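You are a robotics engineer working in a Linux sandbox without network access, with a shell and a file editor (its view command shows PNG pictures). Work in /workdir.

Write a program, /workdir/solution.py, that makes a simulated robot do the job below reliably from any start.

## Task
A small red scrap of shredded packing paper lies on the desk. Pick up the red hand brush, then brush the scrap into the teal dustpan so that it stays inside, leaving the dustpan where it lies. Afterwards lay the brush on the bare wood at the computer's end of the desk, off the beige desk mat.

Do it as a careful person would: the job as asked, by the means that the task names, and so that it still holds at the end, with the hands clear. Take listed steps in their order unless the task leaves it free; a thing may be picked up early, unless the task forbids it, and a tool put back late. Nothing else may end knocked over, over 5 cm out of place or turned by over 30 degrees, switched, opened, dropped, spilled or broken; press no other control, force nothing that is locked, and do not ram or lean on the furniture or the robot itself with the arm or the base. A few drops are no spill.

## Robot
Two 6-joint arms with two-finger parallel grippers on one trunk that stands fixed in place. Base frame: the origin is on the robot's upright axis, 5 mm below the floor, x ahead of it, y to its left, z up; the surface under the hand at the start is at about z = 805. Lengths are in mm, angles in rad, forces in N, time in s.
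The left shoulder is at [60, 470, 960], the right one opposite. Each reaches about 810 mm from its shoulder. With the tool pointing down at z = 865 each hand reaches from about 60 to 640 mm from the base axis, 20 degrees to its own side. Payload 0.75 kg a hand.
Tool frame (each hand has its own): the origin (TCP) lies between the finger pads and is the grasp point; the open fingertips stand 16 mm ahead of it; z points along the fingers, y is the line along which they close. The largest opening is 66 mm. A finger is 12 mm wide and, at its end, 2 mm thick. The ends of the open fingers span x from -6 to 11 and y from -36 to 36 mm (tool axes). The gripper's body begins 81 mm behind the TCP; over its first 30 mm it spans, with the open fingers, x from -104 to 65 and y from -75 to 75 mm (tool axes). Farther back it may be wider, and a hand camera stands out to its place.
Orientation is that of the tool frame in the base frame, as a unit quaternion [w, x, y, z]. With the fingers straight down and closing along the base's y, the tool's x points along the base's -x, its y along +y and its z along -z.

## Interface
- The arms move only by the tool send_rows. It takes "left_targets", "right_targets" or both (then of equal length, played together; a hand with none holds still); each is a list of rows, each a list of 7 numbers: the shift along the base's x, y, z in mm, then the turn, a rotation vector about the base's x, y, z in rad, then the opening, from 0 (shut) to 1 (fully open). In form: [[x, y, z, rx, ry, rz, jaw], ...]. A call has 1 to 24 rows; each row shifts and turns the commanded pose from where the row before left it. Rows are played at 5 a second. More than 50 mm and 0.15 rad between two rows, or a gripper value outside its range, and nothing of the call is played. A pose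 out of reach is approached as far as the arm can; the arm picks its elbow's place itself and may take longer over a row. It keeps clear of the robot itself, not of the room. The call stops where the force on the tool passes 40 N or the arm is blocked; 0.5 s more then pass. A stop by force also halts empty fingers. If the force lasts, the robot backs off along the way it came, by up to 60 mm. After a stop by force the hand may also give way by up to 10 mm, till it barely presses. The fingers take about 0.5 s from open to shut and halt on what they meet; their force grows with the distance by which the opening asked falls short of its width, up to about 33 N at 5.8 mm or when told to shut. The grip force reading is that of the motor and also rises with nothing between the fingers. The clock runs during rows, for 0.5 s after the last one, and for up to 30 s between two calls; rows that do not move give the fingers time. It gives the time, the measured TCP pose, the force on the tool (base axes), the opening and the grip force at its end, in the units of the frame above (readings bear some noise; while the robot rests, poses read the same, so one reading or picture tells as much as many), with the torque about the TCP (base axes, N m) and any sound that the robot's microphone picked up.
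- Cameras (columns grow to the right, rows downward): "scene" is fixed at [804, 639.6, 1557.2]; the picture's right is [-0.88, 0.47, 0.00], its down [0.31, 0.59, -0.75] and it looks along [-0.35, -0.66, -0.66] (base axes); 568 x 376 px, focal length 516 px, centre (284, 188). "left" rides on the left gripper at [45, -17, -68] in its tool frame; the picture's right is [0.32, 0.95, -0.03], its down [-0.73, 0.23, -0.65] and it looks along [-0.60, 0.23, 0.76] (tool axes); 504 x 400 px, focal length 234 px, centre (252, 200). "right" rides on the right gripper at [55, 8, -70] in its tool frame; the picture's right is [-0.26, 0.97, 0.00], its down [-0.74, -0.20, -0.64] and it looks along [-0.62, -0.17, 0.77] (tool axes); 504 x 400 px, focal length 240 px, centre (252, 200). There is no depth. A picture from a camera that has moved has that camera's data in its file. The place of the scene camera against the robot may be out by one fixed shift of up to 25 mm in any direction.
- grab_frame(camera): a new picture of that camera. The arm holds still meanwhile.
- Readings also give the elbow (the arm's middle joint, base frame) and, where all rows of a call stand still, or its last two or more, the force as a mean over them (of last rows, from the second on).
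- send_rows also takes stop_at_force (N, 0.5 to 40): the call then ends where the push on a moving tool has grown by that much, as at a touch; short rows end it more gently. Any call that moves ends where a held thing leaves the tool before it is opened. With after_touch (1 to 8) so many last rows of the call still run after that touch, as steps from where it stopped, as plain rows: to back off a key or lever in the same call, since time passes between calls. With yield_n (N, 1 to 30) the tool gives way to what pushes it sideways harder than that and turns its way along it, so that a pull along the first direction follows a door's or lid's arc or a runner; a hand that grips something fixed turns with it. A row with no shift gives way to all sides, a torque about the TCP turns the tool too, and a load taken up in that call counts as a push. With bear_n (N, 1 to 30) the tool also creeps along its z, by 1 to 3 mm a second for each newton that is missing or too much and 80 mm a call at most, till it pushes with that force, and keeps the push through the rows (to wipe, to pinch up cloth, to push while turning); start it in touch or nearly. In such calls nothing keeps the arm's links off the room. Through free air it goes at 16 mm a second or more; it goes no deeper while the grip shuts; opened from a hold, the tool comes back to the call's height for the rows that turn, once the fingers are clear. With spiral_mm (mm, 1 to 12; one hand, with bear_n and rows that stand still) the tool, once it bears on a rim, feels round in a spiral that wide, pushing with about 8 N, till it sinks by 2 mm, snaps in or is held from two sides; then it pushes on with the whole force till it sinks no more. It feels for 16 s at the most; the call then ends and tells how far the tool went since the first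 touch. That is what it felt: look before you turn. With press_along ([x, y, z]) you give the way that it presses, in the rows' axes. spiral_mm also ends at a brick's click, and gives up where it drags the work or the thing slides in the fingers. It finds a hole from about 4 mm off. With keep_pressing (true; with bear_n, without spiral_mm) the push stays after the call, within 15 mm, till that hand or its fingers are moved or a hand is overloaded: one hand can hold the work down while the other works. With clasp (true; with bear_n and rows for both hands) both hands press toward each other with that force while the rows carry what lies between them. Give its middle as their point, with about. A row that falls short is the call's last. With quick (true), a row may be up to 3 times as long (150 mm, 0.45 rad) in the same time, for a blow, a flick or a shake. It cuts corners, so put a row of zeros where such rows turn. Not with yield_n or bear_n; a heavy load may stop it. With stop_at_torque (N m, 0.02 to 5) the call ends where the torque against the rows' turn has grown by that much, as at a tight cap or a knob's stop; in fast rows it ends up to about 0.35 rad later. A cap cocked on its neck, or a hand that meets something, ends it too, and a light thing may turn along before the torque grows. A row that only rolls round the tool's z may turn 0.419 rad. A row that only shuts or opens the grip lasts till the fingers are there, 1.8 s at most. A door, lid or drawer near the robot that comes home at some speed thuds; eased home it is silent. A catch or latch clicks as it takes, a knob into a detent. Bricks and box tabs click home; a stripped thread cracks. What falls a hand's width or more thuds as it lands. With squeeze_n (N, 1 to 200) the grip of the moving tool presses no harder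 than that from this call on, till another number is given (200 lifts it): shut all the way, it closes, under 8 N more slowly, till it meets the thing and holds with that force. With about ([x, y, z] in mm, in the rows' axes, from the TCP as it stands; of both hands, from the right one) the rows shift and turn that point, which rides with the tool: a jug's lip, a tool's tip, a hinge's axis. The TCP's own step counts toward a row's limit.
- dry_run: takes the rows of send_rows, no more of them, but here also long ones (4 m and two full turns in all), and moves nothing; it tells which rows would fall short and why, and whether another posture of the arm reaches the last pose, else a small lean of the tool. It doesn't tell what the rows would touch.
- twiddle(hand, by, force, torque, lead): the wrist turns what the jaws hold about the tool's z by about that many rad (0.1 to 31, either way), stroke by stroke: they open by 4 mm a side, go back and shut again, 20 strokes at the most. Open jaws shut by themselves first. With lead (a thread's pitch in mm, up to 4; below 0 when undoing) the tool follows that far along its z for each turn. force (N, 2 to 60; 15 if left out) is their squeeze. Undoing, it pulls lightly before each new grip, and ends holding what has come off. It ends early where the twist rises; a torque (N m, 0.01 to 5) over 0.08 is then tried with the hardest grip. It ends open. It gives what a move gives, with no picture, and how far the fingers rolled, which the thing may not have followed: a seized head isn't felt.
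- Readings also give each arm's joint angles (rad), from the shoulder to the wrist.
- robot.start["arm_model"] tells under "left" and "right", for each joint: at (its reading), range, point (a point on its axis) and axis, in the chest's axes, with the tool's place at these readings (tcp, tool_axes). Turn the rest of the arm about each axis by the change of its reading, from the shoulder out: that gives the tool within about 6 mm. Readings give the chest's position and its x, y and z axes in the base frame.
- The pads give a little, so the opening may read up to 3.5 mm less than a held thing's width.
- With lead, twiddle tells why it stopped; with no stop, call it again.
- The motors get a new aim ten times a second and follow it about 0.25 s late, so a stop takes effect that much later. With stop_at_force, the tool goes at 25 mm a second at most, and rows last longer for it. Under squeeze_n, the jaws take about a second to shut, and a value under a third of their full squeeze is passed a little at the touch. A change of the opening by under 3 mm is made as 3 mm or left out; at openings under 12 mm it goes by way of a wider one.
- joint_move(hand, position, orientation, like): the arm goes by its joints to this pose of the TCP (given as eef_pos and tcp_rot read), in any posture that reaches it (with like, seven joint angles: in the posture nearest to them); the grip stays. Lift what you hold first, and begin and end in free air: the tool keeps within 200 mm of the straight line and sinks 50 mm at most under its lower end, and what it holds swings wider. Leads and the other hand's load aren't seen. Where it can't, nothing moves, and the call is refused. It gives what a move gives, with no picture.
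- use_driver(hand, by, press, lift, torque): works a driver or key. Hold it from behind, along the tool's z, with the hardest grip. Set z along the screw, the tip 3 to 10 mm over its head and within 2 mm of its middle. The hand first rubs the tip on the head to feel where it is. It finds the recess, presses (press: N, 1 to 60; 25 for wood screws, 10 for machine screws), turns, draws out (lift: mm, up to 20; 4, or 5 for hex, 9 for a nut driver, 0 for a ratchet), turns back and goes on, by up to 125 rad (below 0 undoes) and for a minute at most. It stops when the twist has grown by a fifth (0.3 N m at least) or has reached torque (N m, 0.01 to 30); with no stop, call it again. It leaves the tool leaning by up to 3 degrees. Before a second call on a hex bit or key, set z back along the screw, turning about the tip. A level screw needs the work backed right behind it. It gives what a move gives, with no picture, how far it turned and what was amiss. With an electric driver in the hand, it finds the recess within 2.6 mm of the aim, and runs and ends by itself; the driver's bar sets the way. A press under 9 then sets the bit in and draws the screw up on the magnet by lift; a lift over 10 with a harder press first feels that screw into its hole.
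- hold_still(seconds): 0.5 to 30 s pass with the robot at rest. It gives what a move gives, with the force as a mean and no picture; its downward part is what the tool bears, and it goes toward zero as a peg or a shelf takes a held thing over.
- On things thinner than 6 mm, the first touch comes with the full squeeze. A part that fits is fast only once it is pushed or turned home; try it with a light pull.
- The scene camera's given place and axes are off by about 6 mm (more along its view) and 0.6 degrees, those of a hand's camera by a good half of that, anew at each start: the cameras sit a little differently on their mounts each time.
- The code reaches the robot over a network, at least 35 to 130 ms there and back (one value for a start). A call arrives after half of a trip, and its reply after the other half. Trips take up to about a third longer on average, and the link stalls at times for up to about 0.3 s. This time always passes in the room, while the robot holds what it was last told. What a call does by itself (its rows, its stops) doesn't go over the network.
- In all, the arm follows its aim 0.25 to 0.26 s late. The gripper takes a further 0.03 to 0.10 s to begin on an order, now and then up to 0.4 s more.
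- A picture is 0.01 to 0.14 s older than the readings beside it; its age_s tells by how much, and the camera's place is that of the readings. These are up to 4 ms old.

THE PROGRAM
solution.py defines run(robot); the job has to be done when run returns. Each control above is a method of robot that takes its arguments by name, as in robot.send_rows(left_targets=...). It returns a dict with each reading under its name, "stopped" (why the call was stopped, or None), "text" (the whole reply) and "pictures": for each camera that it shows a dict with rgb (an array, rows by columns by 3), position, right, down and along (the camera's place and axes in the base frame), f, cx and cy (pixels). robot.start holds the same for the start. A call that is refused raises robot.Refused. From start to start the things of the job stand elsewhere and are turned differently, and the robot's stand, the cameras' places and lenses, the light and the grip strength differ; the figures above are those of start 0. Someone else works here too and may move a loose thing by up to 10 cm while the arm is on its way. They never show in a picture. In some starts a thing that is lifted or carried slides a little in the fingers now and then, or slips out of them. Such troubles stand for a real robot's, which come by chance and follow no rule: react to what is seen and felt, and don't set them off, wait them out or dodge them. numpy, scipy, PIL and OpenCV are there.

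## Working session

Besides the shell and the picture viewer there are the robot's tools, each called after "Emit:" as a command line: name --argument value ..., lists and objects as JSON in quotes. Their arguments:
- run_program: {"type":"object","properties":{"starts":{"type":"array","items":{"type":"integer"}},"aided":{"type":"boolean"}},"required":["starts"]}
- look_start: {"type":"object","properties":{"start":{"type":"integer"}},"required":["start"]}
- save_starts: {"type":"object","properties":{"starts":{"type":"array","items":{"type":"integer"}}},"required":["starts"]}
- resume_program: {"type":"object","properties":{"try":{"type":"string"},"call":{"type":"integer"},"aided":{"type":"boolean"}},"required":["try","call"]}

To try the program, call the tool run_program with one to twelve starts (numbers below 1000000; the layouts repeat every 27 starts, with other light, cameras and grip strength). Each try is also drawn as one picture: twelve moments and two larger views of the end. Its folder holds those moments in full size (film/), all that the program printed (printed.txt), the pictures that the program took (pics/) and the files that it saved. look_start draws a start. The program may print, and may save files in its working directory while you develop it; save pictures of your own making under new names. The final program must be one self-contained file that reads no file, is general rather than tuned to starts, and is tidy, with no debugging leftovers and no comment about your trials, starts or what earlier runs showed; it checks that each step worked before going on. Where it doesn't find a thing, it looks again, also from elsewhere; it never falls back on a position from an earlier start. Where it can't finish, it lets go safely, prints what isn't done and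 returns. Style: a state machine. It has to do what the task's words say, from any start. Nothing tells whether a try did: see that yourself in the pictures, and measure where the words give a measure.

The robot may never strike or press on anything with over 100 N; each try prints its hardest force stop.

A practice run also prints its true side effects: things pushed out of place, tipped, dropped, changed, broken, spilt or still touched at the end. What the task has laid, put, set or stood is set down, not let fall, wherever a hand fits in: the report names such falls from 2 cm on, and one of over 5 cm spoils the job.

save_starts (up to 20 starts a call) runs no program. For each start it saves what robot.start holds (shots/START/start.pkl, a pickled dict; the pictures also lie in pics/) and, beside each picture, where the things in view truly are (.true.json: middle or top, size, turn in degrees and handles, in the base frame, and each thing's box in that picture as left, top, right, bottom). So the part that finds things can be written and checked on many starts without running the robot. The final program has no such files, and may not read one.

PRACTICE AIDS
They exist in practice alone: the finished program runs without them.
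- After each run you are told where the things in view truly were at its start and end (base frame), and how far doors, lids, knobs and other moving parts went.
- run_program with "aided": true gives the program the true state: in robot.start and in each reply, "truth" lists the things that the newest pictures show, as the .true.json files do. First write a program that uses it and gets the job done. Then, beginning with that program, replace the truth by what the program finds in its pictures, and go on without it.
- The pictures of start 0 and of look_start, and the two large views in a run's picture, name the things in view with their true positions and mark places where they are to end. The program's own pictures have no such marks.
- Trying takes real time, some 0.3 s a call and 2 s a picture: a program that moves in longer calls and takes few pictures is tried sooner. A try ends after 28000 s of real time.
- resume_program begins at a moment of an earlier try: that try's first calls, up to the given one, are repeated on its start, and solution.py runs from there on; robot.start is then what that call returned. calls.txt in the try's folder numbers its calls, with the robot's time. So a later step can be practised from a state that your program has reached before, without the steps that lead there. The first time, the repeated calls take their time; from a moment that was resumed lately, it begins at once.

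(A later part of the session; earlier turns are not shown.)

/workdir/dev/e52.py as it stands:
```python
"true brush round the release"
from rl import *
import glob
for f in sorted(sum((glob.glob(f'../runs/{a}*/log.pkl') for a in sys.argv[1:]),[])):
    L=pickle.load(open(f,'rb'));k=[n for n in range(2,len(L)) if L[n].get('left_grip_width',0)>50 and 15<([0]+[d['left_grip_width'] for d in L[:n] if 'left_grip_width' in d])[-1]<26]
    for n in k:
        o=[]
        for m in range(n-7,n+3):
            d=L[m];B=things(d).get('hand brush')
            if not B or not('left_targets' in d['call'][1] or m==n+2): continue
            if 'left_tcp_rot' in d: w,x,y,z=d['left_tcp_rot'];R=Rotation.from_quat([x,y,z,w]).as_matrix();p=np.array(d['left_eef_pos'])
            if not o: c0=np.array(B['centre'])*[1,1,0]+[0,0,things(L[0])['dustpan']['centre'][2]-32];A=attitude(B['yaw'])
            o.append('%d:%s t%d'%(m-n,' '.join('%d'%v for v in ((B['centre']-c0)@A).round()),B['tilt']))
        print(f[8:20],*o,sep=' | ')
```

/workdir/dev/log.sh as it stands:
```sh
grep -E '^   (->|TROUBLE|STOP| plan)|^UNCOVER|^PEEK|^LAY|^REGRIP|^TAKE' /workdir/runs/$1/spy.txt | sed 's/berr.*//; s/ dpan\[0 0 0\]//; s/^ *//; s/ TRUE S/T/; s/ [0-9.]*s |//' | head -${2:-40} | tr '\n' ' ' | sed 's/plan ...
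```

View /workdir/dev/m.png

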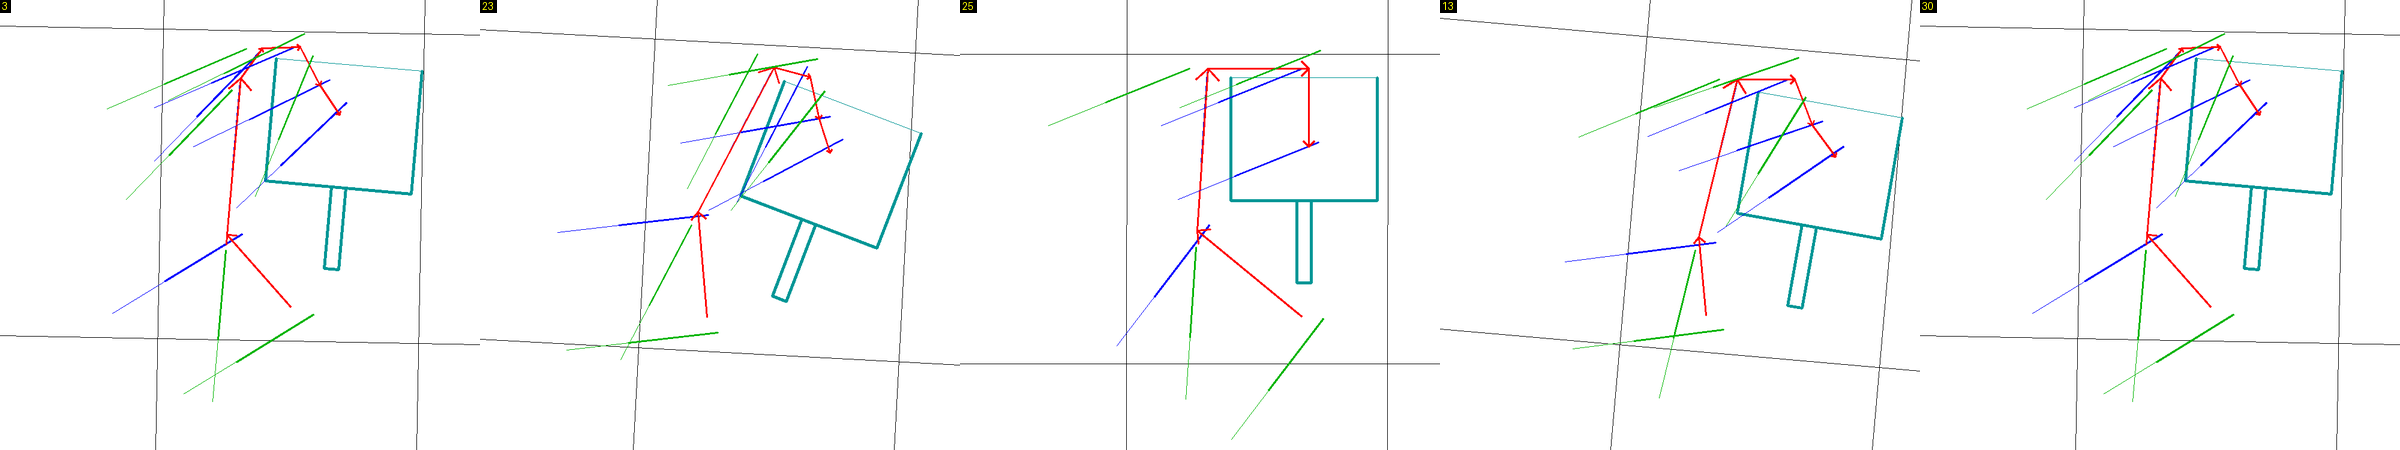

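Emit:
run_program --starts '[435,455,457,462,482,484,433,436,443,439]' --aided true

```text
start 435: the program ran to its end; ended at 295 s after 158 calls; force stops 0; side effects: none; picture: runs/061_start435/film.png
truly, at the start (base frame, mm): hand brush middle [458.0, 174.0, 845.0], turned -91.0 degrees; paper shred middle [339.0, -84.0, 804.0], turned -8.0 degrees; dustpan top [609.0, -170.0, 808.0], turned -5.0 degrees; standing desk right end top [543.0, -88.0, 803.0], turned -91.0 degrees; dustpan middle [571.0, -167.0, 835.0], turned -5.0 degrees; computer glass door middle [531.0, -477.0, 928.0], turned to 0.0 degrees (shut 0.0, open 100.0); mouse middle [612.0, 292.0, 826.0], turned -103.0 degrees
truly, at the end (base frame, mm): hand brush middle [541.0, 37.0, 843.0], turned -1.0 degrees; paper shred middle [788.0, -143.0, 805.0], turned -58.0 degrees; dustpan top [605.0, -179.0, 809.0], turned -5.0 degrees; standing desk right end top [543.0, -88.0, 804.0], turned -91.0 degrees; dustpan middle [568.0, -176.0, 836.0], turned -5.0 degrees; mini radio tuning dial middle [847.0, 102.0, 1015.0], turned to 0.0 degrees (shut 0.0, open 270.0); mini radio power button middle [854.0, 91.0, 981.0], slid to -0.0 (shut 0.0, open 2.0); keycap box middle [888.0, -79.0, 858.0], turned -91.0 degrees; mouse middle [612.0, 292.0, 827.0], turned -103.0 degrees; mini radio middle [887.0, 125.0, 1000.0], turned -91.0 degrees; toadstool figure middle [882.0, 125.0, 1103.0], turned -71.0 degrees; monitor power button middle [837.0, 206.0, 1015.0], slid to -0.0 (shut 0.0, open 2.0)
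truly, parts that move: computer glass door turns from 0 (shut) to 100 (open) degrees: 0 at the start, 0 to 0 on the way, 0 at the end; desk keyboard second control key slides from 0 (shut) to 4 (open) mm: -0 at the start, -0 to -0 on the way, -0 at the end; desk keyboard menu key slides from 0 (shut) to 4 (open) mm: -0 at the start, -0 to -0 on the way, -0 at the end; desk keyboard second shift key slides from 0 (shut) to 4 (open) mm: -0 at the start, -0 to -0 on the way, -0 at the end; desk keyboard enter key slides from 0 (shut) to 4 (open) mm: -0 at the start, -0 to -0 on the way, -0 at the end; desk keyboard backslash key slides from 0 (shut) to 4 (open) mm: -0 at the start, -0 to -0 on the way, -0 at the end; desk keyboard backspace key slides from 0 (shut) to 4 (open) mm: -0 at the start, -0 to -0 on the way, -0 at the end; desk keyboard second alt key slides from 0 (shut) to 4 (open) mm: -0 at the start, -0 to -0 on the way, -0 at the end
The scrap lies where the brush cannot safely get at it.
Trouble in inspect: the scrap is not in sight
Not done: the scrap is not in the dustpan.
strokes 4 troubles 1 t 294.4 wall 864 cpu 52
   -> S[-46 -53]  TRUE S[-45 -52 a127 t0] dpan[-3 -9 0] berr[1 1 z1 y0.1] gap 51/55

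start 455: the program ran to its end; ended at 317 s after 128 calls; force stops 0; side effects: none; picture: runs/061_start455/film.png
truly, at the start (base frame, mm): hand brush middle [442.0, 166.0, 840.0], turned -93.0 degrees; paper shred middle [322.0, 22.0, 799.0], turned 75.0 degrees; dustpan top [546.0, -173.0, 803.0], turned -21.0 degrees; standing desk right end top [520.0, -98.0, 798.0], turned -93.0 degrees; mouse middle [599.0, 280.0, 821.0], turned -105.0 degrees; desk up button middle [251.0, -130.0, 735.0], slid to -0.0 (shut 0.0, open 2.0); desk sitting height button middle [248.0, -188.0, 735.0], slid to -0.0 (shut 0.0, open 2.0); desk down button middle [249.0, -159.0, 735.0], slid to -0.0 (shut 0.0, open 2.0); dustpan middle [511.0, -160.0, 830.0], turned -21.0 degrees; computer glass door middle [497.0, -487.0, 923.0], turned to 0.0 degrees (shut 0.0, open 100.0); desk keyboard second control key middle [597.0, 427.0, 827.0], slid to -0.0 (shut 0.0, open 4.0)
truly, at the end (base frame, mm): hand brush middle [511.0, 45.0, 837.0], turned -1.0 degrees; paper shred middle [772.0, -128.0, 799.0], turned 46.0 degrees; dustpan top [545.0, -173.0, 803.0], turned -20.0 degrees; standing desk right end top [520.0, -98.0, 798.0], turned -93.0 degrees; dustpan middle [509.0, -160.0, 830.0], turned -20.0 degrees; mini radio tuning dial middle [829.0, 83.0, 1009.0], turned to 0.0 degrees (shut 0.0, open 270.0); mouse middle [599.0, 280.0, 821.0], turned -105.0 degrees; mini radio power button middle [836.0, 72.0, 975.0], slid to -0.0 (shut 0.0, open 2.0); keycap box middle [866.0, -122.0, 852.0], turned -91.0 degrees; computer glass door middle [497.0, -487.0, 923.0], turned to 0.0 degrees (shut 0.0, open 100.0); toadstool figure middle [865.0, 105.0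, 1097.0], turned -73.0 degrees; mini radio middle [870.0, 105.0, 994.0], turned -93.0 degrees; monitor power button middle [822.0, 187.0, 1010.0], slid to -0.0 (shut 0.0, open 2.0)
truly, parts that move: desk up button slides from 0 (shut) to 2 (open) mm: -0 at the start, -0 to -0 on the way, -0 at the end; desk sitting height button slides from 0 (shut) to 2 (open) mm: -0 at the start, -0 to -0 on the way, -0 at the end; desk down button slides from 0 (shut) to 2 (open) mm: -0 at the start, -0 to -0 on the way, -0 at the end; computer glass door turns from 0 (shut) to 100 (open) degrees: 0 at the start, 0 to 0 on the way, 0 at the end; desk keyboard second control key slides from 0 (shut) to 4 (open) mm: -0 at the start, -0 to -0 on the way, -0 at the end; desk keyboard second shift key slides from 0 (shut) to 4 (open) mm: -0 at the start, -0 to -0 on the way, -0 at the end; desk keyboard enter key slides from 0 (shut) to 4 (open) mm: -0 at the start, -0 to -0 on the way, -0 at the end; desk keyboard backslash key slides from 0 (shut) to 4 (open) mm: -0 at the start, -0 to -0 on the way, -0 at the end
The scrap lies where the brush cannot safely get at it.
Not done: the scrap is not in the dustpan.
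strokes 6 troubles 0 t 316.2 wall 1313 cpu 127
   -> S[-64 -122]  TRUE S[-65 -120 a66 t0] dpan[-2 0 1] berr[1 1 z0 y0.2] gap 76/76

start 457: the program ran to its end; ended at 398 s after 180 calls; force stops 0; side effects: dustpan was pushed out of place; picture: runs/061_start457/film.png
truly, at the start (base frame, mm): hand brush middle [417.0, 163.0, 847.0], turned -90.0 degrees; paper shred middle [323.0, -169.0, 807.0], turned -1.0 degrees; dustpan top [587.0, -173.0, 810.0], turned 0.0 degrees; standing desk right end top [506.0, -98.0, 805.0], turned -90.0 degrees; mouse middle [570.0, 283.0, 828.0], turned -102.0 degrees; desk standing height button middle [238.0, -228.0, 742.0], slid to -0.0 (shut 0.0, open 2.0); computer glass door middle [498.0, -487.0, 930.0], turned to 0.0 degrees (shut 0.0, open 100.0); dustpan middle [549.0, -173.0, 837.0], turned 0.0 degrees; desk keyboard menu key middle [560.0, 454.0, 835.0], slid to -0.0 (shut 0.0, open 4.0)
truly, at the end (base frame, mm): 
truly, parts that move: desk standing height button slides from 0 (shut) to 2 (open) mm: -0 at the start, -0 to -0 on the way, -0 at the end; computer glass door turns from 0 (shut) to 100 (open) degrees: 0 at the start, 0 to 0 on the way, 0 at the end; desk keyboard menu key slides from 0 (shut) to 4 (open) mm: -0 at the start, -0 to -0 on the way, -0 at the end; desk keyboard function key slides from 0 (shut) to 4 (open) mm: -0 at the start, -0 to -0 on the way, -0 at the end; desk keyboard slash key slides from 0 (shut) to 4 (open) mm: -0 at the start, -0 to -0 on the way, -0 at the end; desk keyboard second alt key slides from 0 (shut) to 4 (open) mm: -0 at the start, -0 to -0 on the way, -0 at the end; desk keyboard period key slides from 0 (shut) to 4 (open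) mm: -0 at the start, -0 to -0 on the way, -0 at the end; mouse scroll wheel turns from 0 (shut) to 360 (open) degrees: 0 at the start, 0 to 0 on the way, -0 at the end
strokes 8 troubles 0 t 398.0 wall 1445 cpu 85
   -> S[120 48]  TRUE S[120 49 a108 t0] dpan[-37 -68 -1] berr[-1 -2 z-2 y-0.4]

start 462: the program ran to its end; ended at 287 s after 145 calls; force stops 0; side effects: none; picture: runs/061_start462/film.png
truly, at the start (base frame, mm): hand brush middle [458.0, 174.0, 845.0], turned -91.0 degrees; paper shred middle [339.0, -84.0, 804.0], turned -8.0 degrees; dustpan top [609.0, -170.0, 808.0], turned -5.0 degrees; standing desk right end top [543.0, -88.0, 803.0], turned -91.0 degrees; desk down button middle [274.0, -157.0, 740.0], slid to -0.0 (shut 0.0, open 2.0); desk up button middle [275.0, -128.0, 740.0], slid to -0.0 (shut 0.0, open 2.0); desk sitting height button middle [274.0, -186.0, 740.0], slid to -0.0 (shut 0.0, open 2.0); desk standing height button middle [273.0, -215.0, 740.0], slid to -0.0 (shut 0.0, open 2.0); dustpan middle [571.0, -167.0, 835.0], turned -5.0 degrees; mouse middle [612.0, 292.0, 826.0], turned -103.0 degrees; computer glass door middle [531.0, -477.0, 928.0], turned to 0.0 degrees (shut 0.0, open 100.0)
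truly, at the end (base frame, mm): hand brush middle [534.0, 29.0, 843.0], turned 1.0 degrees; paper shred middle [777.0, -112.0, 805.0], turned -157.0 degrees; dustpan top [590.0, -184.0, 809.0], turned 0.0 degrees; standing desk right end top [543.0, -88.0, 804.0], turned -91.0 degrees; dustpan middle [552.0, -184.0, 836.0], turned 0.0 degrees; mini radio tuning dial middle [847.0, 102.0, 1015.0], turned to 0.0 degrees (shut 0.0, open 270.0); mini radio power button middle [854.0, 91.0, 981.0], slid to -0.0 (shut 0.0, open 2.0); keycap box middle [876.0, -79.0, 858.0], turned -93.0 degrees; mouse middle [612.0, 292.0, 827.0], turned -103.0 degrees; mini radio middle [887.0, 125.0, 1000.0], turned -91.0 degrees; toadstool figure middle [882.0, 125.0, 1103.0], turned -71.0 degrees; monitor power button middle [837.0, 206.0, 1015.0], slid to -0.0 (shut 0.0, open 2.0); computer glass door middle [531.0, -477.0, 928.0], turned to 0.0 degrees (shut 0.0, open 100.0)
truly, parts that move: desk down button slides from 0 (shut) to 2 (open) mm: -0 at the start, -0 to -0 on the way, -0 at the end; desk up button slides from 0 (shut) to 2 (open) mm: -0 at the start, -0 to -0 on the way, -0 at the end; desk sitting height button slides from 0 (shut) to 2 (open) mm: -0 at the start, -0 to -0 on the way, -0 at the end; desk standing height button slides from 0 (shut) to 2 (open) mm: -0 at the start, -0 to -0 on the way, -0 at the end; computer glass door turns from 0 (shut) to 100 (open) degrees: 0 at the start, 0 to 0 on the way, 0 at the end; desk keyboard second control key slides from 0 (shut) to 4 (open) mm: -0 at the start, -0 to -0 on the way, -0 at the end; desk keyboard menu key slides from 0 (shut) to 4 (open) mm: -0 at the start, -0 to -0 on the way, -0 at the end; desk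 keyboard second shift key slides from 0 (shut) to 4 (open) mm: -0 at the start, -0 to -0 on the way, -0 at the end
The scrap lies where the brush cannot safely get at it.
Trouble in lay_down: the dustpan has moved
Not done: the scrap is not in the dustpan.
strokes 6 troubles 1 t 286.3 wall 1045 cpu 61
   -> S[-53 -72]  TRUE S[-53 -72 a23 t0] dpan[-19 -17 5] berr[0 -1 z-2 y0.4] gap 66/67

start 482: the program ran to its end; ended at 571 s after 275 calls; force stops 0; side effects: none; picture: runs/061_start482/film.png
truly, at the start (base frame, mm): hand brush middle [442.0, 166.0, 840.0], turned -93.0 degrees; paper shred middle [322.0, 22.0, 799.0], turned 75.0 degrees; dustpan top [546.0, -173.0, 803.0], turned -21.0 degrees; standing desk right end top [520.0, -98.0, 798.0], turned -93.0 degrees; desk up button middle [251.0, -130.0, 735.0], slid to -0.0 (shut 0.0, open 2.0); desk down button middle [250.0, -159.0, 735.0], slid to -0.0 (shut 0.0, open 2.0); desk sitting height button middle [248.0, -188.0, 735.0], slid to -0.0 (shut 0.0, open 2.0); desk standing height button middle [247.0, -217.0, 735.0], slid to -0.0 (shut 0.0, open 2.0); mouse middle [599.0, 280.0, 821.0], turned -105.0 degrees; dustpan middle [511.0, -159.0, 830.0], turned -21.0 degrees
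truly, at the end (base frame, mm): hand brush middle [508.0, 97.0, 831.0], turned 9.0 degrees; dustpan top [546.0, -173.0, 804.0], turned -21.0 degrees; standing desk right end top [520.0, -98.0, 799.0], turned -93.0 degrees; desk up button middle [251.0, -130.0, 736.0], slid to -0.0 (shut 0.0, open 2.0); desk down button middle [250.0, -159.0, 736.0], slid to -0.0 (shut 0.0, open 2.0); desk sitting height button middle [248.0, -188.0, 736.0], slid to -0.0 (shut 0.0, open 2.0); desk standing height button middle [247.0, -217.0, 736.0], slid to -0.0 (shut 0.0, open 2.0); mouse middle [599.0, 280.0, 822.0], turned -105.0 degrees; mouse scroll wheel middle [627.0, 266.0, 829.0], turned to 0.0 degrees (shut 0.0, open 360.0); dustpan middle [511.0, -159.0, 830.0], turned -21.0 degrees
truly, parts that move: desk up button slides from 0 (shut) to 2 (open) mm: -0 at the start, -0 to -0 on the way, -0 at the end; desk down button slides from 0 (shut) to 2 (open) mm: -0 at the start, -0 to -0 on the way, -0 at the end; desk sitting height button slides from 0 (shut) to 2 (open) mm: -0 at the start, -0 to -0 on the way, -0 at the end; desk standing height button slides from 0 (shut) to 2 (open) mm: -0 at the start, -0 to -0 on the way, -0 at the end; desk keyboard second control key slides from 0 (shut) to 4 (open) mm: -0 at the start, -0 to -0 on the way, -0 at the end; monitor power button slides from 0 (shut) to 2 (open) mm: -0 at the start, -0 to -0 on the way, -0 at the end; desk keyboard second shift key slides from 0 (shut) to 4 (open) mm: -0 at the start, -0 to -0 on the way, -0 at the end; mini radio tuning dial turns from 0 (shut) to 270 (open) degrees: 0 at the start, 0 to 0 on the way, 0 at the end
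Trouble in inspect: the brush does not stand where it was laid
Trouble in recover: the brush is not in sight
Trouble in recover: the brush is not in sight
Trouble in recover: the brush is not in sight
Trouble in recover: the brush is not in sight
Trouble in recover: the brush is not in sight
Trouble in recover: the brush is not in sight
Trouble in recover: the brush is not in sight
Not done: the brush has not been seen to lie on the bare wood.
strokes 7 troubles 8 t 571.0 wall 2046 cpu 164
LET_GO @274 t569

start 484: the program ran to its end; ended at 533 s after 227 calls; force stops 0; side effects: none; picture: runs/061_start484/film.png
truly, at the start (base frame, mm): hand brush middle [417.0, 163.0, 847.0], turned -90.0 degrees; paper shred middle [323.0, -169.0, 807.0], turned -1.0 degrees; dustpan top [587.0, -173.0, 810.0], turned 0.0 degrees; desk standing height button middle [238.0, -228.0, 742.0], slid to -0.0 (shut 0.0, open 2.0); desk sitting height button middle [238.0, -199.0, 742.0], slid to -0.0 (shut 0.0, open 2.0); desk down button middle [238.0, -170.0, 742.0], slid to -0.0 (shut 0.0, open 2.0); computer glass door middle [498.0, -487.0, 930.0], turned to 0.0 degrees (shut 0.0, open 100.0); desk up button middle [238.0, -141.0, 742.0], slid to -0.0 (shut 0.0, open 2.0); mouse middle [570.0, 283.0, 828.0], turned -102.0 degrees; dustpan middle [549.0, -173.0, 837.0], turned 0.0 degrees
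truly, at the end (base frame, mm): 
truly, parts that move: desk standing height button slides from 0 (shut) to 2 (open) mm: -0 at the start, -0 to -0 on the way, -0 at the end; desk sitting height button slides from 0 (shut) to 2 (open) mm: -0 at the start, -0 to -0 on the way, -0 at the end; desk down button slides from 0 (shut) to 2 (open) mm: -0 at the start, -0 to -0 on the way, -0 at the end; computer glass door turns from 0 (shut) to 100 (open) degrees: 0 at the start, 0 to 0 on the way, 0 at the end; desk up button slides from 0 (shut) to 2 (open) mm: -0 at the start, -0 to -0 on the way, -0 at the end; desk keyboard second control key slides from 0 (shut) to 4 (open) mm: -0 at the start, -0 to -0 on the way, -0 at the end; desk keyboard menu key slides from 0 (shut) to 4 (open) mm: -0 at the start, -0 to -0 on the way, -0 at the end; desk keyboard second shift key slides from 0 (shut) to 4 (open) mm: -0 at the start, -0 to -0 on the way, -0 at the end
The scrap lies where the brush cannot safely get at it.
Not done: the scrap is not in the dustpan.
strokes 6 troubles 0 t 532.5 wall 2196 cpu 103
   -> S[-40 -49]  TRUE S[-39 -49 a77 t0] dpan[-10 -18 -5] berr[-16 127 z-8 y37.7] gap 32/36

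start 433: the program ran to its end; ended at 123 s after 76 calls; force stops 0; side effects: none; picture: runs/061_start433/film.png
truly, at the start (base frame, mm): hand brush middle [414.0, 236.0, 844.0], turned -84.0 degrees; paper shred middle [320.0, -16.0, 804.0], turned -54.0 degrees; dustpan top [525.0, -73.0, 807.0], turned 174.0 degrees; standing desk right end top [530.0, -14.0, 802.0], turned -84.0 degrees; desk up button middle [269.0, -86.0, 739.0], slid to -0.0 (shut 0.0, open 2.0); desk down button middle [272.0, -115.0, 739.0], slid to -0.0 (shut 0.0, open 2.0); desk sitting height button middle [275.0, -144.0, 739.0], slid to -0.0 (shut 0.0, open 2.0); desk standing height button middle [278.0, -173.0, 739.0], slid to -0.0 (shut 0.0, open 2.0); dustpan middle [563.0, -78.0, 834.0], turned 174.0 degrees; mouse middle [552.0, 372.0, 825.0], turned -96.0 degrees
truly, at the end (base frame, mm): hand brush middle [505.0, 126.0, 842.0], turned 5.0 degrees; paper shred middle [509.0, -95.0, 808.0], turned 8.0 degrees; dustpan top [527.0, -73.0, 808.0], turned 174.0 degrees; standing desk right end top [530.0, -14.0, 803.0], turned -84.0 degrees; dustpan middle [565.0, -77.0, 835.0], turned 174.0 degrees; mouse middle [552.0, 372.0, 826.0], turned -96.0 degrees; computer glass door middle [566.0, -402.0, 928.0], turned to 0.0 degrees (shut 0.0, open 100.0); mini radio tuning dial middle [809.0, 211.0, 1014.0], turned to 0.0 degrees (shut 0.0, open 270.0); mini radio power button middle [818.0, 201.0, 980.0], slid to -0.0 (shut 0.0, open 2.0); monitor power button middle [786.0, 314.0, 1014.0], slid to -0.0 (shut 0.0, open 2.0)
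truly, parts that move: desk up button slides from 0 (shut) to 2 (open) mm: -0 at the start, -0 to -0 on the way, -0 at the end; desk down button slides from 0 (shut) to 2 (open) mm: -0 at the start, -0 to -0 on the way, -0 at the end; desk sitting height button slides from 0 (shut) to 2 (open) mm: -0 at the start, -0 to -0 on the way, -0 at the end; desk standing height button slides from 0 (shut) to 2 (open) mm: -0 at the start, -0 to -0 on the way, -0 at the end; desk keyboard second control key slides from 0 (shut) to 4 (open) mm: -0 at the start, -0 to -0 on the way, -0 at the end; desk keyboard second shift key slides from 0 (shut) to 4 (open) mm: -0 at the start, -0 to -0 on the way, -0 at the end; desk keyboard enter key slides from 0 (shut) to 4 (open) mm: -0 at the start, -0 to -0 on the way, -0 at the end; desk keyboard backslash key slides from 0 (shut) to 4 (open) mm: -0 at the start, -0 to -0 on the way, -0 at the end
strokes 2 troubles 0 t 123.1 wall 421 cpu 22
   -> S[116 -22]  TRUE S[118 -24 a14 t0] dpan[2 1 0] berr[0 0 z0 y0.1]

start 436: the program ran to its end; ended at 124 s after 73 calls; force stops 0; side effects: none; picture: runs/061_start436/film.png
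truly, at the start (base frame, mm): hand brush middle [455.0, 198.0, 840.0], turned -88.0 degrees; paper shred middle [384.0, -47.0, 800.0], turned 165.0 degrees; dustpan top [560.0, -106.0, 803.0], turned -166.0 degrees; standing desk right end top [552.0, -60.0, 798.0], turned -88.0 degrees; desk sitting height button middle [289.0, -171.0, 735.0], slid to -0.0 (shut 0.0, open 2.0); desk down button middle [288.0, -142.0, 735.0], slid to -0.0 (shut 0.0, open 2.0); desk standing height button middle [290.0, -200.0, 735.0], slid to -0.0 (shut 0.0, open 2.0); desk up button middle [287.0, -113.0, 735.0], slid to -0.0 (shut 0.0, open 2.0); dustpan middle [597.0, -96.0, 830.0], turned -166.0 degrees; mouse middle [602.0, 324.0, 821.0], turned -100.0 degrees; computer glass door middle [560.0, -449.0, 923.0], turned to 0.0 degrees (shut 0.0, open 100.0)
truly, at the end (base frame, mm): hand brush middle [556.0, 86.0, 838.0], turned 2.0 degrees; paper shred middle [554.0, -135.0, 804.0], turned -166.0 degrees; dustpan top [560.0, -106.0, 804.0], turned -166.0 degrees; standing desk right end top [552.0, -60.0, 799.0], turned -88.0 degrees; dustpan middle [597.0, -96.0, 831.0], turned -166.0 degrees; mouse middle [602.0, 324.0, 822.0], turned -100.0 degrees; computer glass door middle [560.0, -449.0, 923.0], turned to 0.0 degrees (shut 0.0, open 100.0); mini radio tuning dial middle [846.0, 145.0, 1010.0], turned to 0.0 degrees (shut 0.0, open 270.0); mini radio power button middle [855.0, 135.0, 976.0], slid to -0.0 (shut 0.0, open 2.0); monitor power button middle [831.0, 249.0, 1010.0], slid to -0.0 (shut 0.0, open 2.0); keycap box middle [892.0, -34.0, 853.0], turned -84.0 degrees; spare keyboard middle [822.0, 299.0, 889.0], turned -88.0 degrees; mini radio middle [886.0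, 171.0, 995.0], turned -88.0 degrees
truly, parts that move: desk sitting height button slides from 0 (shut) to 2 (open) mm: -0 at the start, -0 to -0 on the way, -0 at the end; desk down button slides from 0 (shut) to 2 (open) mm: -0 at the start, -0 to -0 on the way, -0 at the end; desk standing height button slides from 0 (shut) to 2 (open) mm: -0 at the start, -0 to -0 on the way, -0 at the end; desk up button slides from 0 (shut) to 2 (open) mm: -0 at the start, -0 to -0 on the way, -0 at the end; computer glass door turns from 0 (shut) to 100 (open) degrees: 0 at the start, 0 to 0 on the way, 0 at the end; desk keyboard second shift key slides from 0 (shut) to 4 (open) mm: -0 at the start, -0 to -0 on the way, -0 at the end; desk keyboard enter key slides from 0 (shut) to 4 (open) mm: -0 at the start, -0 to -0 on the way, -0 at the end; monitor power button slides from 0 (shut) to 2 (open) mm: -0 at the start, -0 to -0 on the way, -0 at the end
strokes 2 troubles 0 t 123.9 wall 415 cpu 21
   -> S[118 -26]  TRUE S[120 -27 a0 t0] dpan[0 0 0] berr[1 0 z0 y-0.7]

start 443: the program ran to its end; ended at 175 s after 84 calls; force stops 0; side effects: none; picture: runs/061_start443/film.png
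truly, at the start (base frame, mm): hand brush middle [450.0, 162.0, 840.0], turned -95.0 degrees; dustpan top [532.0, -151.0, 804.0], turned 95.0 degrees; standing desk right end top [517.0, -106.0, 798.0], turned -95.0 degrees; computer glass door middle [478.0, -493.0, 924.0], turned to 0.0 degrees (shut 0.0, open 100.0); dustpan middle [535.0, -189.0, 830.0], turned 95.0 degrees; mouse middle [612.0, 269.0, 821.0], turned -107.0 degrees; computer middle [705.0, -534.0, 908.0], turned -95.0 degrees; elephant plush middle [775.0, -507.0, 1235.0]
truly, at the end (base frame, mm): hand brush middle [335.0, -84.0, 838.0], turned -93.0 degrees; paper shred middle [505.0, -111.0, 804.0], turned 179.0 degrees; dustpan top [534.0, -149.0, 804.0], turned 95.0 degrees; standing desk right end top [517.0, -106.0, 799.0], turned -95.0 degrees; dustpan middle [537.0, -186.0, 831.0], turned 95.0 degrees; computer glass door middle [478.0, -493.0, 924.0], turned to 0.0 degrees (shut 0.0, open 100.0); mouse middle [612.0, 269.0, 822.0], turned -107.0 degrees
truly, parts that move: computer glass door turns from 0 (shut) to 100 (open) degrees: 0 at the start, 0 to 0 on the way, 0 at the end; desk keyboard menu key slides from 0 (shut) to 4 (open) mm: -0 at the start, -0 to -0 on the way, -0 at the end; desk keyboard function key slides from 0 (shut) to 4 (open) mm: -0 at the start, -0 to -0 on the way, -0 at the end; desk keyboard slash key slides from 0 (shut) to 4 (open) mm: -0 at the start, -0 to -0 on the way, -0 at the end; monitor power button slides from 0 (shut) to 2 (open) mm: -0 at the start, -0 to -0 on the way, -0 at the end; desk keyboard second alt key slides from 0 (shut) to 4 (open) mm: -0 at the start, -0 to -0 on the way, -0 at the end; desk keyboard period key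 slides from 0 (shut) to 4 (open) mm: -0 at the start, -0 to -0 on the way, -0 at the end; mini radio tuning dial turns from 0 (shut) to 270 (open) degrees: 0 at the start, 0 to 0 on the way, 0 at the end
strokes 3 troubles 0 t 174.6 wall 647 cpu 40
   -> S[94 -28]  TRUE S[94 -25 a84 t0] dpan[2 3 0] berr[-1 -3 z0 y0.5]

start 439: the program ran to its end; ended at 124 s after 78 calls; force stops 0; side effects: none; picture: runs/061_start439/film.png
truly, at the start (base frame, mm): hand brush middle [415.0, 287.0, 835.0], turned -83.0 degrees; paper shred middle [344.0, 23.0, 795.0], turned 141.0 degrees; dustpan top [565.0, 2.0, 799.0], turned -171.0 degrees; standing desk right end top [534.0, 38.0, 793.0], turned -83.0 degrees; desk sitting height button middle [281.0, -94.0, 730.0], slid to -0.0 (shut 0.0, open 2.0); desk standing height button middle [284.0, -123.0, 730.0], slid to -0.0 (shut 0.0, open 2.0); desk down button middle [278.0, -66.0, 730.0], slid to -0.0 (shut 0.0, open 2.0); desk up button middle [274.0, -37.0, 730.0], slid to -0.0 (shut 0.0, open 2.0); mouse middle [552.0, 425.0, 816.0], turned -95.0 degrees; dustpan middle [603.0, 8.0, 825.0], turned -171.0 degrees; computer glass door middle [575.0, -349.0, 919.0], turned to 0.0 degrees (shut 0.0, open 100.0)
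truly, at the end (base frame, mm): hand brush middle [499.0, 182.0, 833.0], turned 6.0 degrees; paper shred middle [541.0, -26.0, 799.0], turned -171.0 degrees; dustpan top [565.0, 2.0, 799.0], turned -171.0 degrees; standing desk right end top [534.0, 38.0, 794.0], turned -83.0 degrees; dustpan middle [603.0, 8.0, 826.0], turned -171.0 degrees; mouse middle [552.0, 425.0, 817.0], turned -95.0 degrees; mini radio tuning dial middle [810.0, 267.0, 1005.0], turned to 0.0 degrees (shut 0.0, open 270.0); mini radio power button middle [819.0, 257.0, 971.0], slid to -0.0 (shut 0.0, open 2.0); monitor power button middle [786.0, 369.0, 1006.0], slid to -0.0 (shut 0.0, open 2.0); computer glass door middle [575.0, -349.0, 919.0], turned to 0.0 degrees (shut 0.0, open 100.0)
truly, parts that move: desk sitting height button slides from 0 (shut) to 2 (open) mm: -0 at the start, -0 to -0 on the way, -0 at the end; desk standing height button slides from 0 (shut) to 2 (open) mm: -0 at the start, -0 to -0 on the way, -0 at the end; desk down button slides from 0 (shut) to 2 (open) mm: -0 at the start, -0 to -0 on the way, -0 at the end; desk up button slides from 0 (shut) to 2 (open) mm: -0 at the start, -0 to -0 on the way, -0 at the end; computer glass door turns from 0 (shut) to 100 (open) degrees: 0 at the start, 0 to 0 on the way, 0 at the end; mini radio tuning dial turns from 0 (shut) to 270 (open) degrees: 0 at the start, 0 to 0 on the way, 0 at the end; mini radio power button slides from 0 (shut) to 2 (open) mm: -0 at the start, -0 to -0 on the way, -0 at the end; desk keyboard function key slides from 0 (shut) to 4 (open) mm: -0 at the start, -0 to -0 on the way, -0 at the end
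strokes 2 troubles 0 t 123.9 wall 413 cpu 22
   -> S[103 -24]  TRUE S[105 -24 a0 t0] dpan[0 0 0] berr[0 0 z0 y-0.1]
```

```bash
cd /workdir; for s in 435 462 455 482 457 484; do echo == $s; sh dev/log.sh 061_start$s 44; done; cd dev; python e52.py 061
```

```text
== 435
-> S[411 -65] T[410 -62 a177 t0]  TAKE_HANDLE @31 t45 -> S[411 -65] T[410 -62 a177 t0]  
 plan 54.7 phi100/100 h-67 p4-4 r0 ->[255 -178] +4 -> S[255 -161] T[256 -159 a117 t0]  
 plan 50.6 phi0/0 h-3 p12-12 r1 ->[-15 -160] +3 -> S[-13 -162] T[-11 -164 a90 t0]  
 plan 42.9 phi-22/-22 h-70 p12-12 r15 ->[-15 -84] +2 -> S[-21 -85] T[-21 -85 a120 t0]  
 plan 19.6 phi-88/-88 h-61 p2-14 r11 ->[38 -45] +1 -> S[-33 -54] T[-32 -50 a121 t0] dpan[0 0 1]  
 plan 49.3 phi-77/-77 h-72 p14-14 r31 ->[115 45] +0 -> S[-48 -48] T[-45 -49 a127 t0] dpan[-3 -6 0]  
 plan 84.8 phi-88/-88 h-71 p2-9 r46 ->[115 24] +0 LAY_DOWN @85 t170 TROUBLE the scrap is not in sight T[-45 -52 a127 t0] dpan[-3 -9 0]  -> S? T[-45 -52 a127 t0] dpan[-3 -9 0]  TAKE_HANDLE @130 t251 -> S[-46 -54

== 462
-> S[409 -65] T[410 -62 a177 t0]  TAKE_HANDLE @22 t26 -> S[409 -65] T[410 -62 a177 t0]  
 plan 49.9 phi100/100 h-58 p6-6 r0 ->[300 -178] +5 -> S[293 -168] T[293 -165 a127 t0]  
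 plan 51.1 phi0/0 h-1 p12-12 r1 ->[84 -178] +4 -> S[84 -184] T[86 -184 a94 t0]  
 plan 53.8 phi-8/-8 h-17 p12-12 r1 ->[-15 -146] +3 -> S[-14 -152] T[-12 -154 a78 t0]  
 plan 50.0 phi-22/-22 h-65 p12-12 r9 ->[-22 -84] +2 -> S[-28 -89] T[-27 -90 a28 t0]  
 plan 48.6 phi-88/-88 h-74 p2-14 r36 ->[84 -45] +0 -> S[-20 -96] T[-18 -99 a37 t0] dpan[1 -2 0]  
 plan 30.2 phi-88/-88 h-68 p2-14 r17 ->[38 -66] +1 -> S[-32 -94] T[-31 -95 a25 t0] dpan[-10 -15 0]  
 plan 33.8 phi-88/-88 h-61 p2-14 r23 ->[38 -45] +1 -> S[-31 -104] T[-28 -106 a30 t0] dpan[-8 -14 0]  
 plan 37.7 phi-88/-88 h-67 p2-14 r23 ->[38 -66] +1 -> S[-36 -84] T[-35 -86 a28 t0] dpan[-7 -13 0]  
 plan 51.3 phi-88/-88 h-78 p2-14 r40 ->[84 -45] +0 LAY_DOWN @126 t254 TROUBLE the dustpan has moved T[-53 -72 a23 t0] dpan[-19 -17 5]  -> S[-54 -73] T[-53 -72 a23 t0] dpan[-19 -17 5]  -> S[-54 -73] T[-53 -72 a2

== 455
-> S[411 -103] T[413 -102 a96 t0]  TAKE_HANDLE @19 t23 -> S[412 -103] T[413 -102 a96 t0]  
 plan 31.8 phi88/88 h-83 p10-10 r1 ->[255 -178] +4 -> S[250 -179] T[252 -178 a120 t0]  
 plan 31.4 phi0/0 h-25 p12-12 r1 ->[-15 -160] +3 -> S[-22 -165] T[-20 -166 a86 t0]  
 plan 39.5 phi-88/-88 h-29 p2-14 r23 ->[-15 -100] +3 -> S[10 -131] T[11 -129 a74 t17]  
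 plan 47.0 phi88/88 h-59 p2-2 r4 ->[-15 -160] +3 -> S? T[7 -127 a73 t17] dpan[-2 0 1]  PEEK @81 t184 -> S? T[7 -127 a73 t17] dpan[-2 0 1]  UNCOVER @89 t200 -> S[258 -199] T[256 -200 a50 t0] dpan[-2 0 1]  
 plan 26.3 phi0/0 h-31 p12-12 r1 ->[-32 -146] +5 -> S[-40 -148] T[-40 -146 a79 t0] dpan[-2 0 1]  
 plan 29.2 phi-66/-66 h-65 p2-2 r13 ->[-22 -100] +4 -> S[-65 -121] T[-65 -120 a66 t0] dpan[-2 0 1]  
 plan 60.4 phi-88/-88 h-75 p2-14 r47 ->[84 -8] +0 LAY_DOWN @115 t295 -> S[-64 -122] T[-65 -120 a66 t0] dpan[-2 0 1]  

== 482
-> S[411 -104] T[413 -101 a96 t0]  TAKE_HANDLE @19 t23 -> S[413 -103] T[413 -101 a96 t0]  
 plan 34.3 phi88/88 h-83 p10-10 r1 ->[255 -178] +4 -> S[257 -173] T[259 -172 a120 t0]  
 plan 35.8 phi0/0 h-26 p12-12 r2 ->[-15 -146] +3 -> S[-16 -152] T[-21 -152 a84 t0]  
 plan 33.5 phi-88/-88 h-23 p14-14 r17 ->[-15 -84] +2 -> S? T[-21 -152 a84 t0]  PEEK @67 t157 -> S? T[-21 -152 a84 t0]  UNCOVER @75 t170 -> S[11 -189] T[12 -189 a24 t0]  
 plan 23.8 phi-15/-15 h-70 p12-12 r4 ->[-32 -100] +2 -> S[-32 -110] T[-31 -110 a42 t0]  
 plan 18.6 phi-88/-88 h-37 p14-14 r3 ->[-15 -45] +3 -> S[-14 -57] T[-13 -58 a29 t0]  
 plan 11.1 phi-88/-88 h-80 p2-14 r6 ->[38 -24] +1 -> S[52 -2] T[52 -4 a37 t9]  
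 plan 2.6 phi-112/-88 h-50 p4-4 r1 ->[84 24] +0 -> S? T[58 -2 a45 t0] dpan[0 1 0]  PEEK @146 t370 -> S? T[58 -2 a45 t0] dpan[0 1 0]  UNCOVER @154 t388 -> S[98 -47] T[98 -49 a73 t0]  LAY_DOWN @169 t424 TROUBLE t

== 457
-> S[398 -4] T[398 -4 a179 t0]  TAKE_HANDLE @22 t26 -> S[398 -4] T[398 -4 a179 t0]  
 plan 86.2 phi88/88 h-36 p6-6 r1 ->[255 -178] +2 -> S[255 -172] T[255 -171 a3 t0]  
 plan 84.7 phi88/88 h-83 p10-10 r0 ->[180 -178] +2 -> S[184 -176] T[255 -171 a3 t0]  
 plan 83.1 phi15/15 h-25 p12-12 r1 ->[38 -146] +1 -> S[42 -144] T[255 -171 a3 t0]  
 plan 80.8 phi-88/-88 h-20 p17-17 r27 ->[84 -24] +0 -> S[16 -213] T[255 -171 a3 t0]  
 plan 14.3 phi0/0 h-50 p12-12 r0 ->[-15 -178] +2 -> S[3 -213] T[255 -171 a3 t0]  
 plan 11.5 phi0/0 h-53 p12-12 r0 ->[-22 -178] +2 -> S[-24 -180] T[255 -171 a3 t0]  
 plan 9.7 phi-15/-15 h-71 p12-12 r2 ->[-32 -45] +1 -> S[-37 -55] T[255 -171 a3 t0]  
 plan 6.8 phi-88/-88 h-77 p2-14 r5 ->[84 -24] +0 -> S[-41 -38] T[255 -171 a3 t0]  
 plan 8.1 phi-88/-88 h-71 p2-14 r6 ->[84 8] +0 -> S[12 11] T[255 -171 a3 t0]  
 plan 3.3 phi-100/-100 h-72 p6-6 r2 ->[115 24] +0 -> S[120 47] T[255 -171 a3 t0]  LAY_DOWN @155 t343 -> S[120 48] T[120 49 a108 t0] dpan[-37 -68 -1]  

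== 484
-> S[399 -5] T[398 -4 a179 t0]  TAKE_HANDLE @21 t26 -> S[399 -4] T[398 -4 a179 t0]  
 plan 86.0 phi100/100 h-39 p6-6 r1 ->[300 -178] +2 -> S[297 -171] T[398 -4 a179 t0]  
 plan 84.8 phi88/88 h-83 p10-10 r0 ->[180 -178] +2 -> S[182 -179] T[182 -176 a4 t0]  
 plan 83.0 phi15/15 h-27 p12-12 r1 ->[38 -146] +1 -> S[42 -143] T[182 -176 a4 t0]  
 plan 82.7 phi124/100 h-40 p6-6 r2 ->[38 -178] +2 -> S? T[88 -161 a76 t2] dpan[-6 -7 0]  PEEK @72 t142 -> S? T[87 -162 a76 t0] dpan[-6 -7 0]  UNCOVER @81 t160 -> S[243 -224] T[243 -225 a17 t0] dpan[-6 -7 0]  
 plan 55.1 phi15/15 h-31 p12-12 r4 ->[-15 -146] +2 -> S[-8 -148] T[-7 -147 a58 t0] dpan[-6 -7 0]  
 plan 34.4 phi-15/-15 h-69 p12-12 r9 ->[-22 8] +1 -> S[-26 1] T[-24 2 a21 t0] dpan[-6 -7 0]  
 plan 19.0 phi-100/-100 h-70 p2-9 r15 ->[115 24] +0 -> S[-35 -7] T[-32 -5 a23 t0] dpan[-7 -6 0]  
 plan 47.4 phi-88/-88 h-72 p2-9 r29 ->[115 45] +0 -> S? T[-29 -4 a21 t1] dpan[-5 -2 1]  PEEK @141 t299 -> S? T[-29 -4 a21 t1] dpan[-5 -2 1]  UNCOVER @141 t299 -> S[-28 -4] T[-28 -4 a21 t0] dpan[-5 -2 1]  
 plan 32.9 phi-88/-88 h-71 p2-14 r24 ->[115 45] +0 -> S? T[-28 0 a25 t1] dpan[-2 1 3]  PEEK @162 t357 -> S? T[-28 0 a25 t1] dpan[-2 1 3]  UNCOVER @162 t357 -> S[-28 -2] T[-28 -2 a30 t0] dpan[-2 1 3]  
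 plan 66.7 phi-112/-88 h-73 p2-14 r34 ->[98 -24] +0 -> S? T[-34 0 a63 t1] dpan[-2 1 3]  PEEK @182 t410 -> S? T[-34 0 a63 t1] dpan[-2 1 3]  UNCOVER @182 t410 -> S[-36 -1] T[-35 0 a69 t0] dpan[-2 1 3]  
 plan 62.2 phi-124/-100 h-71 p4-4 r25 ->[84 -45] +0 -> S? T[-29 -60 a80 t0] dpan[-3 -20 -8]  PEEK @204 t473 -> S? T[-29 -60 a80 t0] dpan[-3 -20 -8]  UNCOVER @204 t473 
```

```bash
cd /workdir/dev; cat e50.py sn.py; cat hook2.py; grep -n "APPROACH" ../runs/061_start{435,462,455,482,484,457}/spy.txt | cut -d/ -f3,4 | sed 's/.spy.txt:[0-9]*:APPROACH//' | tr '\n' ' '; tail -60 ../runs/061_start482/spy.txt | head -5; grep -A14 LAY_DOWN ../runs/061_start482/spy.txt
```

```text
from sn import *
for run in('059_start408','059_start428','059_start430','059_start418','059_start421','059_start429','059_start407','056_start381','056_start401','056_start403'):
    S=pickle.load(open(f'../runs/{run}/snap.pkl','rb'));key=[k for k in S if k[1]=='approach'][1];j=spy.restore(vars(sweep),run,key);w=j.world;p=j.planner
    print(run,int(run[-3:])%27,'pan',w['pan'].round(),'gaps',w.box_room(w.from_pan([[0,-120],[0,-60],[0,0],[0,60]])).round())
    if '056' in run: continue
    hs=np.arange(-120,0,1.)
    for u in(-45,-25):
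      o=[]
      for lean in(10,22,35,45):
        o.append([int(hs[np.argmax(p.hand_risks(w.from_pan([u,v])[None],np.c_[hs,hs*0+3,hs*0+lean]).min(-1)<3)]-wrap(w['pan'][2]+90)) for v in(-70,-35,0,40)])
      print('   u',u,*o)
"views of a run with the world of a snapshot"
from rl import *
import spy
def views(run,L=None):
    L=L or pickle.load(open(f'/workdir/runs/{run}/log.pkl','rb'));r=Rb();r.start=L[0];arms={h:Arm(r,h) for h in('left','right')};T={}
    for d in L[::-1]: T.update(things(d))
    for n,d in enumerate(L):
        T.update(things(d))
        if 'left_eef_pos' in d:
            for a in arms.values(): a.read(d)
        if 'pic' in d: yield n,(lambda d=d:View(d['cam'],d['pic'],arms)),d['pic']['rgb'],T
def true_box(T):
    b=T['keycap box'];return frame(attitude(b['yaw']+90),[*(b['centre'][:2]+85*direction(b['yaw']-90)),b['centre'][2]-54])


import sys
sys.path.insert(0, '/workdir/dev')
import spy
real = spy.wrap(globals())
def run(robot):
    T = robot.start['truth']
    T = T['things'] if isinstance(T, dict) else T
    P = [t for t in T if t['name'] == 'dustpan' and 'centre' in t]
    if P and abs(P[0]['centre'][0] - 456) < 6 and abs(P[0]['centre'][1] + 203) < 6:
        import camp2, rig
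        return rig.main(robot, 1500, camp2.trial)
    real(robot)
061_start435 @37 t50 061_start435 @47 t81 061_start435 @58 t107 061_start435 @67 t127 061_start435 @73 t149 061_start435 @85 t170 061_start462 @29 t35 061_start462 @40 t64 061_start462 @49 t87 061_start462 @57 t103 061_start462 @64 t116 061_start462 @73 t138 061_start462 @96 t196 061_start462 @111 t223 061_start462 @126 t254 061_start455 @26 t31 061_start455 @39 t71 061_start455 @48 t105 061_start455 @62 t140 061_start455 @97 t223 061_start455 @107 t262 061_start455 @115 t295 061_start482 @26 t32 061_start482 @38 t72 061_start482 @49 t114 061_start482 @83 t194 061_start482 @94 t243 061_start482 @106 t287 061_start482 @124 t330 061_start484 @27 t32 061_start484 @37 t64 061_start484 @45 t86 061_start484 @54 t106 061_start484 @88 t175 061_start484 @97 t198 061_start484 @104 t213 061_start484 @116 t240 061_start484 @147 t320 061_start484 @168 t377 061_start484 @189 t434 061_start484 @211 t498 061_start457 @29 t36 061_start457 @39 t69 061_start457 @47 t93 061_start457 @56 t113 061_start457 @68 t142 061_start457 @80 t179 061_start457 @87 t193 061_start457 @95 t209 061_start457 @106 t232 061_start457 @129 t284     pic 190 l p pa(83 0.89 0.4) found-pa(83 0.89 0.3) sc[98 -49 L23 c0.48 d504]
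    pic 192 l p pa(36 1.00 1.3)
    pic 194 l p pa(75 0.94 0.5)
    pic 196 l p pa(66 0.97 1.2) sc[98 -50 L23 c0.45 d531]
   TROUBLE the brush is not in sight  TRUE S[98 -49 a73 t0] dpan[0 0 0] gap 72/74
LAY_DOWN @169 t424
    drag 172 to 109 -234 -3 3 0 err 0 4 0 -1 1
    pic 173 r bp br(100 0.88 1.2) pa(214 0.94 1.2) slid(100 0.88 1.4) sc[98 -49 L23 c0.79 d325]
    drag 174 to 109 -234 -3 1 0 err -1 1 0 0 0
INSPECT @180 t453
    pic 181 l p br(40 0.20 2.6) pa(90 0.83 2.1) sc[376 -175 L27 c0.45 d201]
    pic 183 l p br(61 0.31 2.8) pa(78 0.97 0.7) sc[376 -174 L28 c0.33 d267] sc[98 -49 L23 c0.49 d420]
   TROUBLE the brush does not stand where it was laid  TRUE S[98 -49 a73 t0] dpan[0 0 0] berr[-25 46 z7 y-12.0] gap 72/74
RECOVER @183 t455
LET_GO @183 t455
    pic 185 l p br(65 0.32 3.0) pa(81 0.99 0.6) sc[375 -174 L28 c0.28 d269] sc[98 -49 L23 c0.48 d422]
    pic 187 r p pa(303 0.87 1.7) found-pa(303 0.87 1.1) sc[277 -265 L15 c0.20 d359] sc[97 -49 L22 c0.85 d307]
    pic 190 l p pa(83 0.89 0.4) found-pa(83 0.89 0.3) sc[98 -49 L23 c0.48 d504]
    pic 192 l p pa(36 1.00 1.3)
    pic 194 l p pa(75 0.94 0.5)
```

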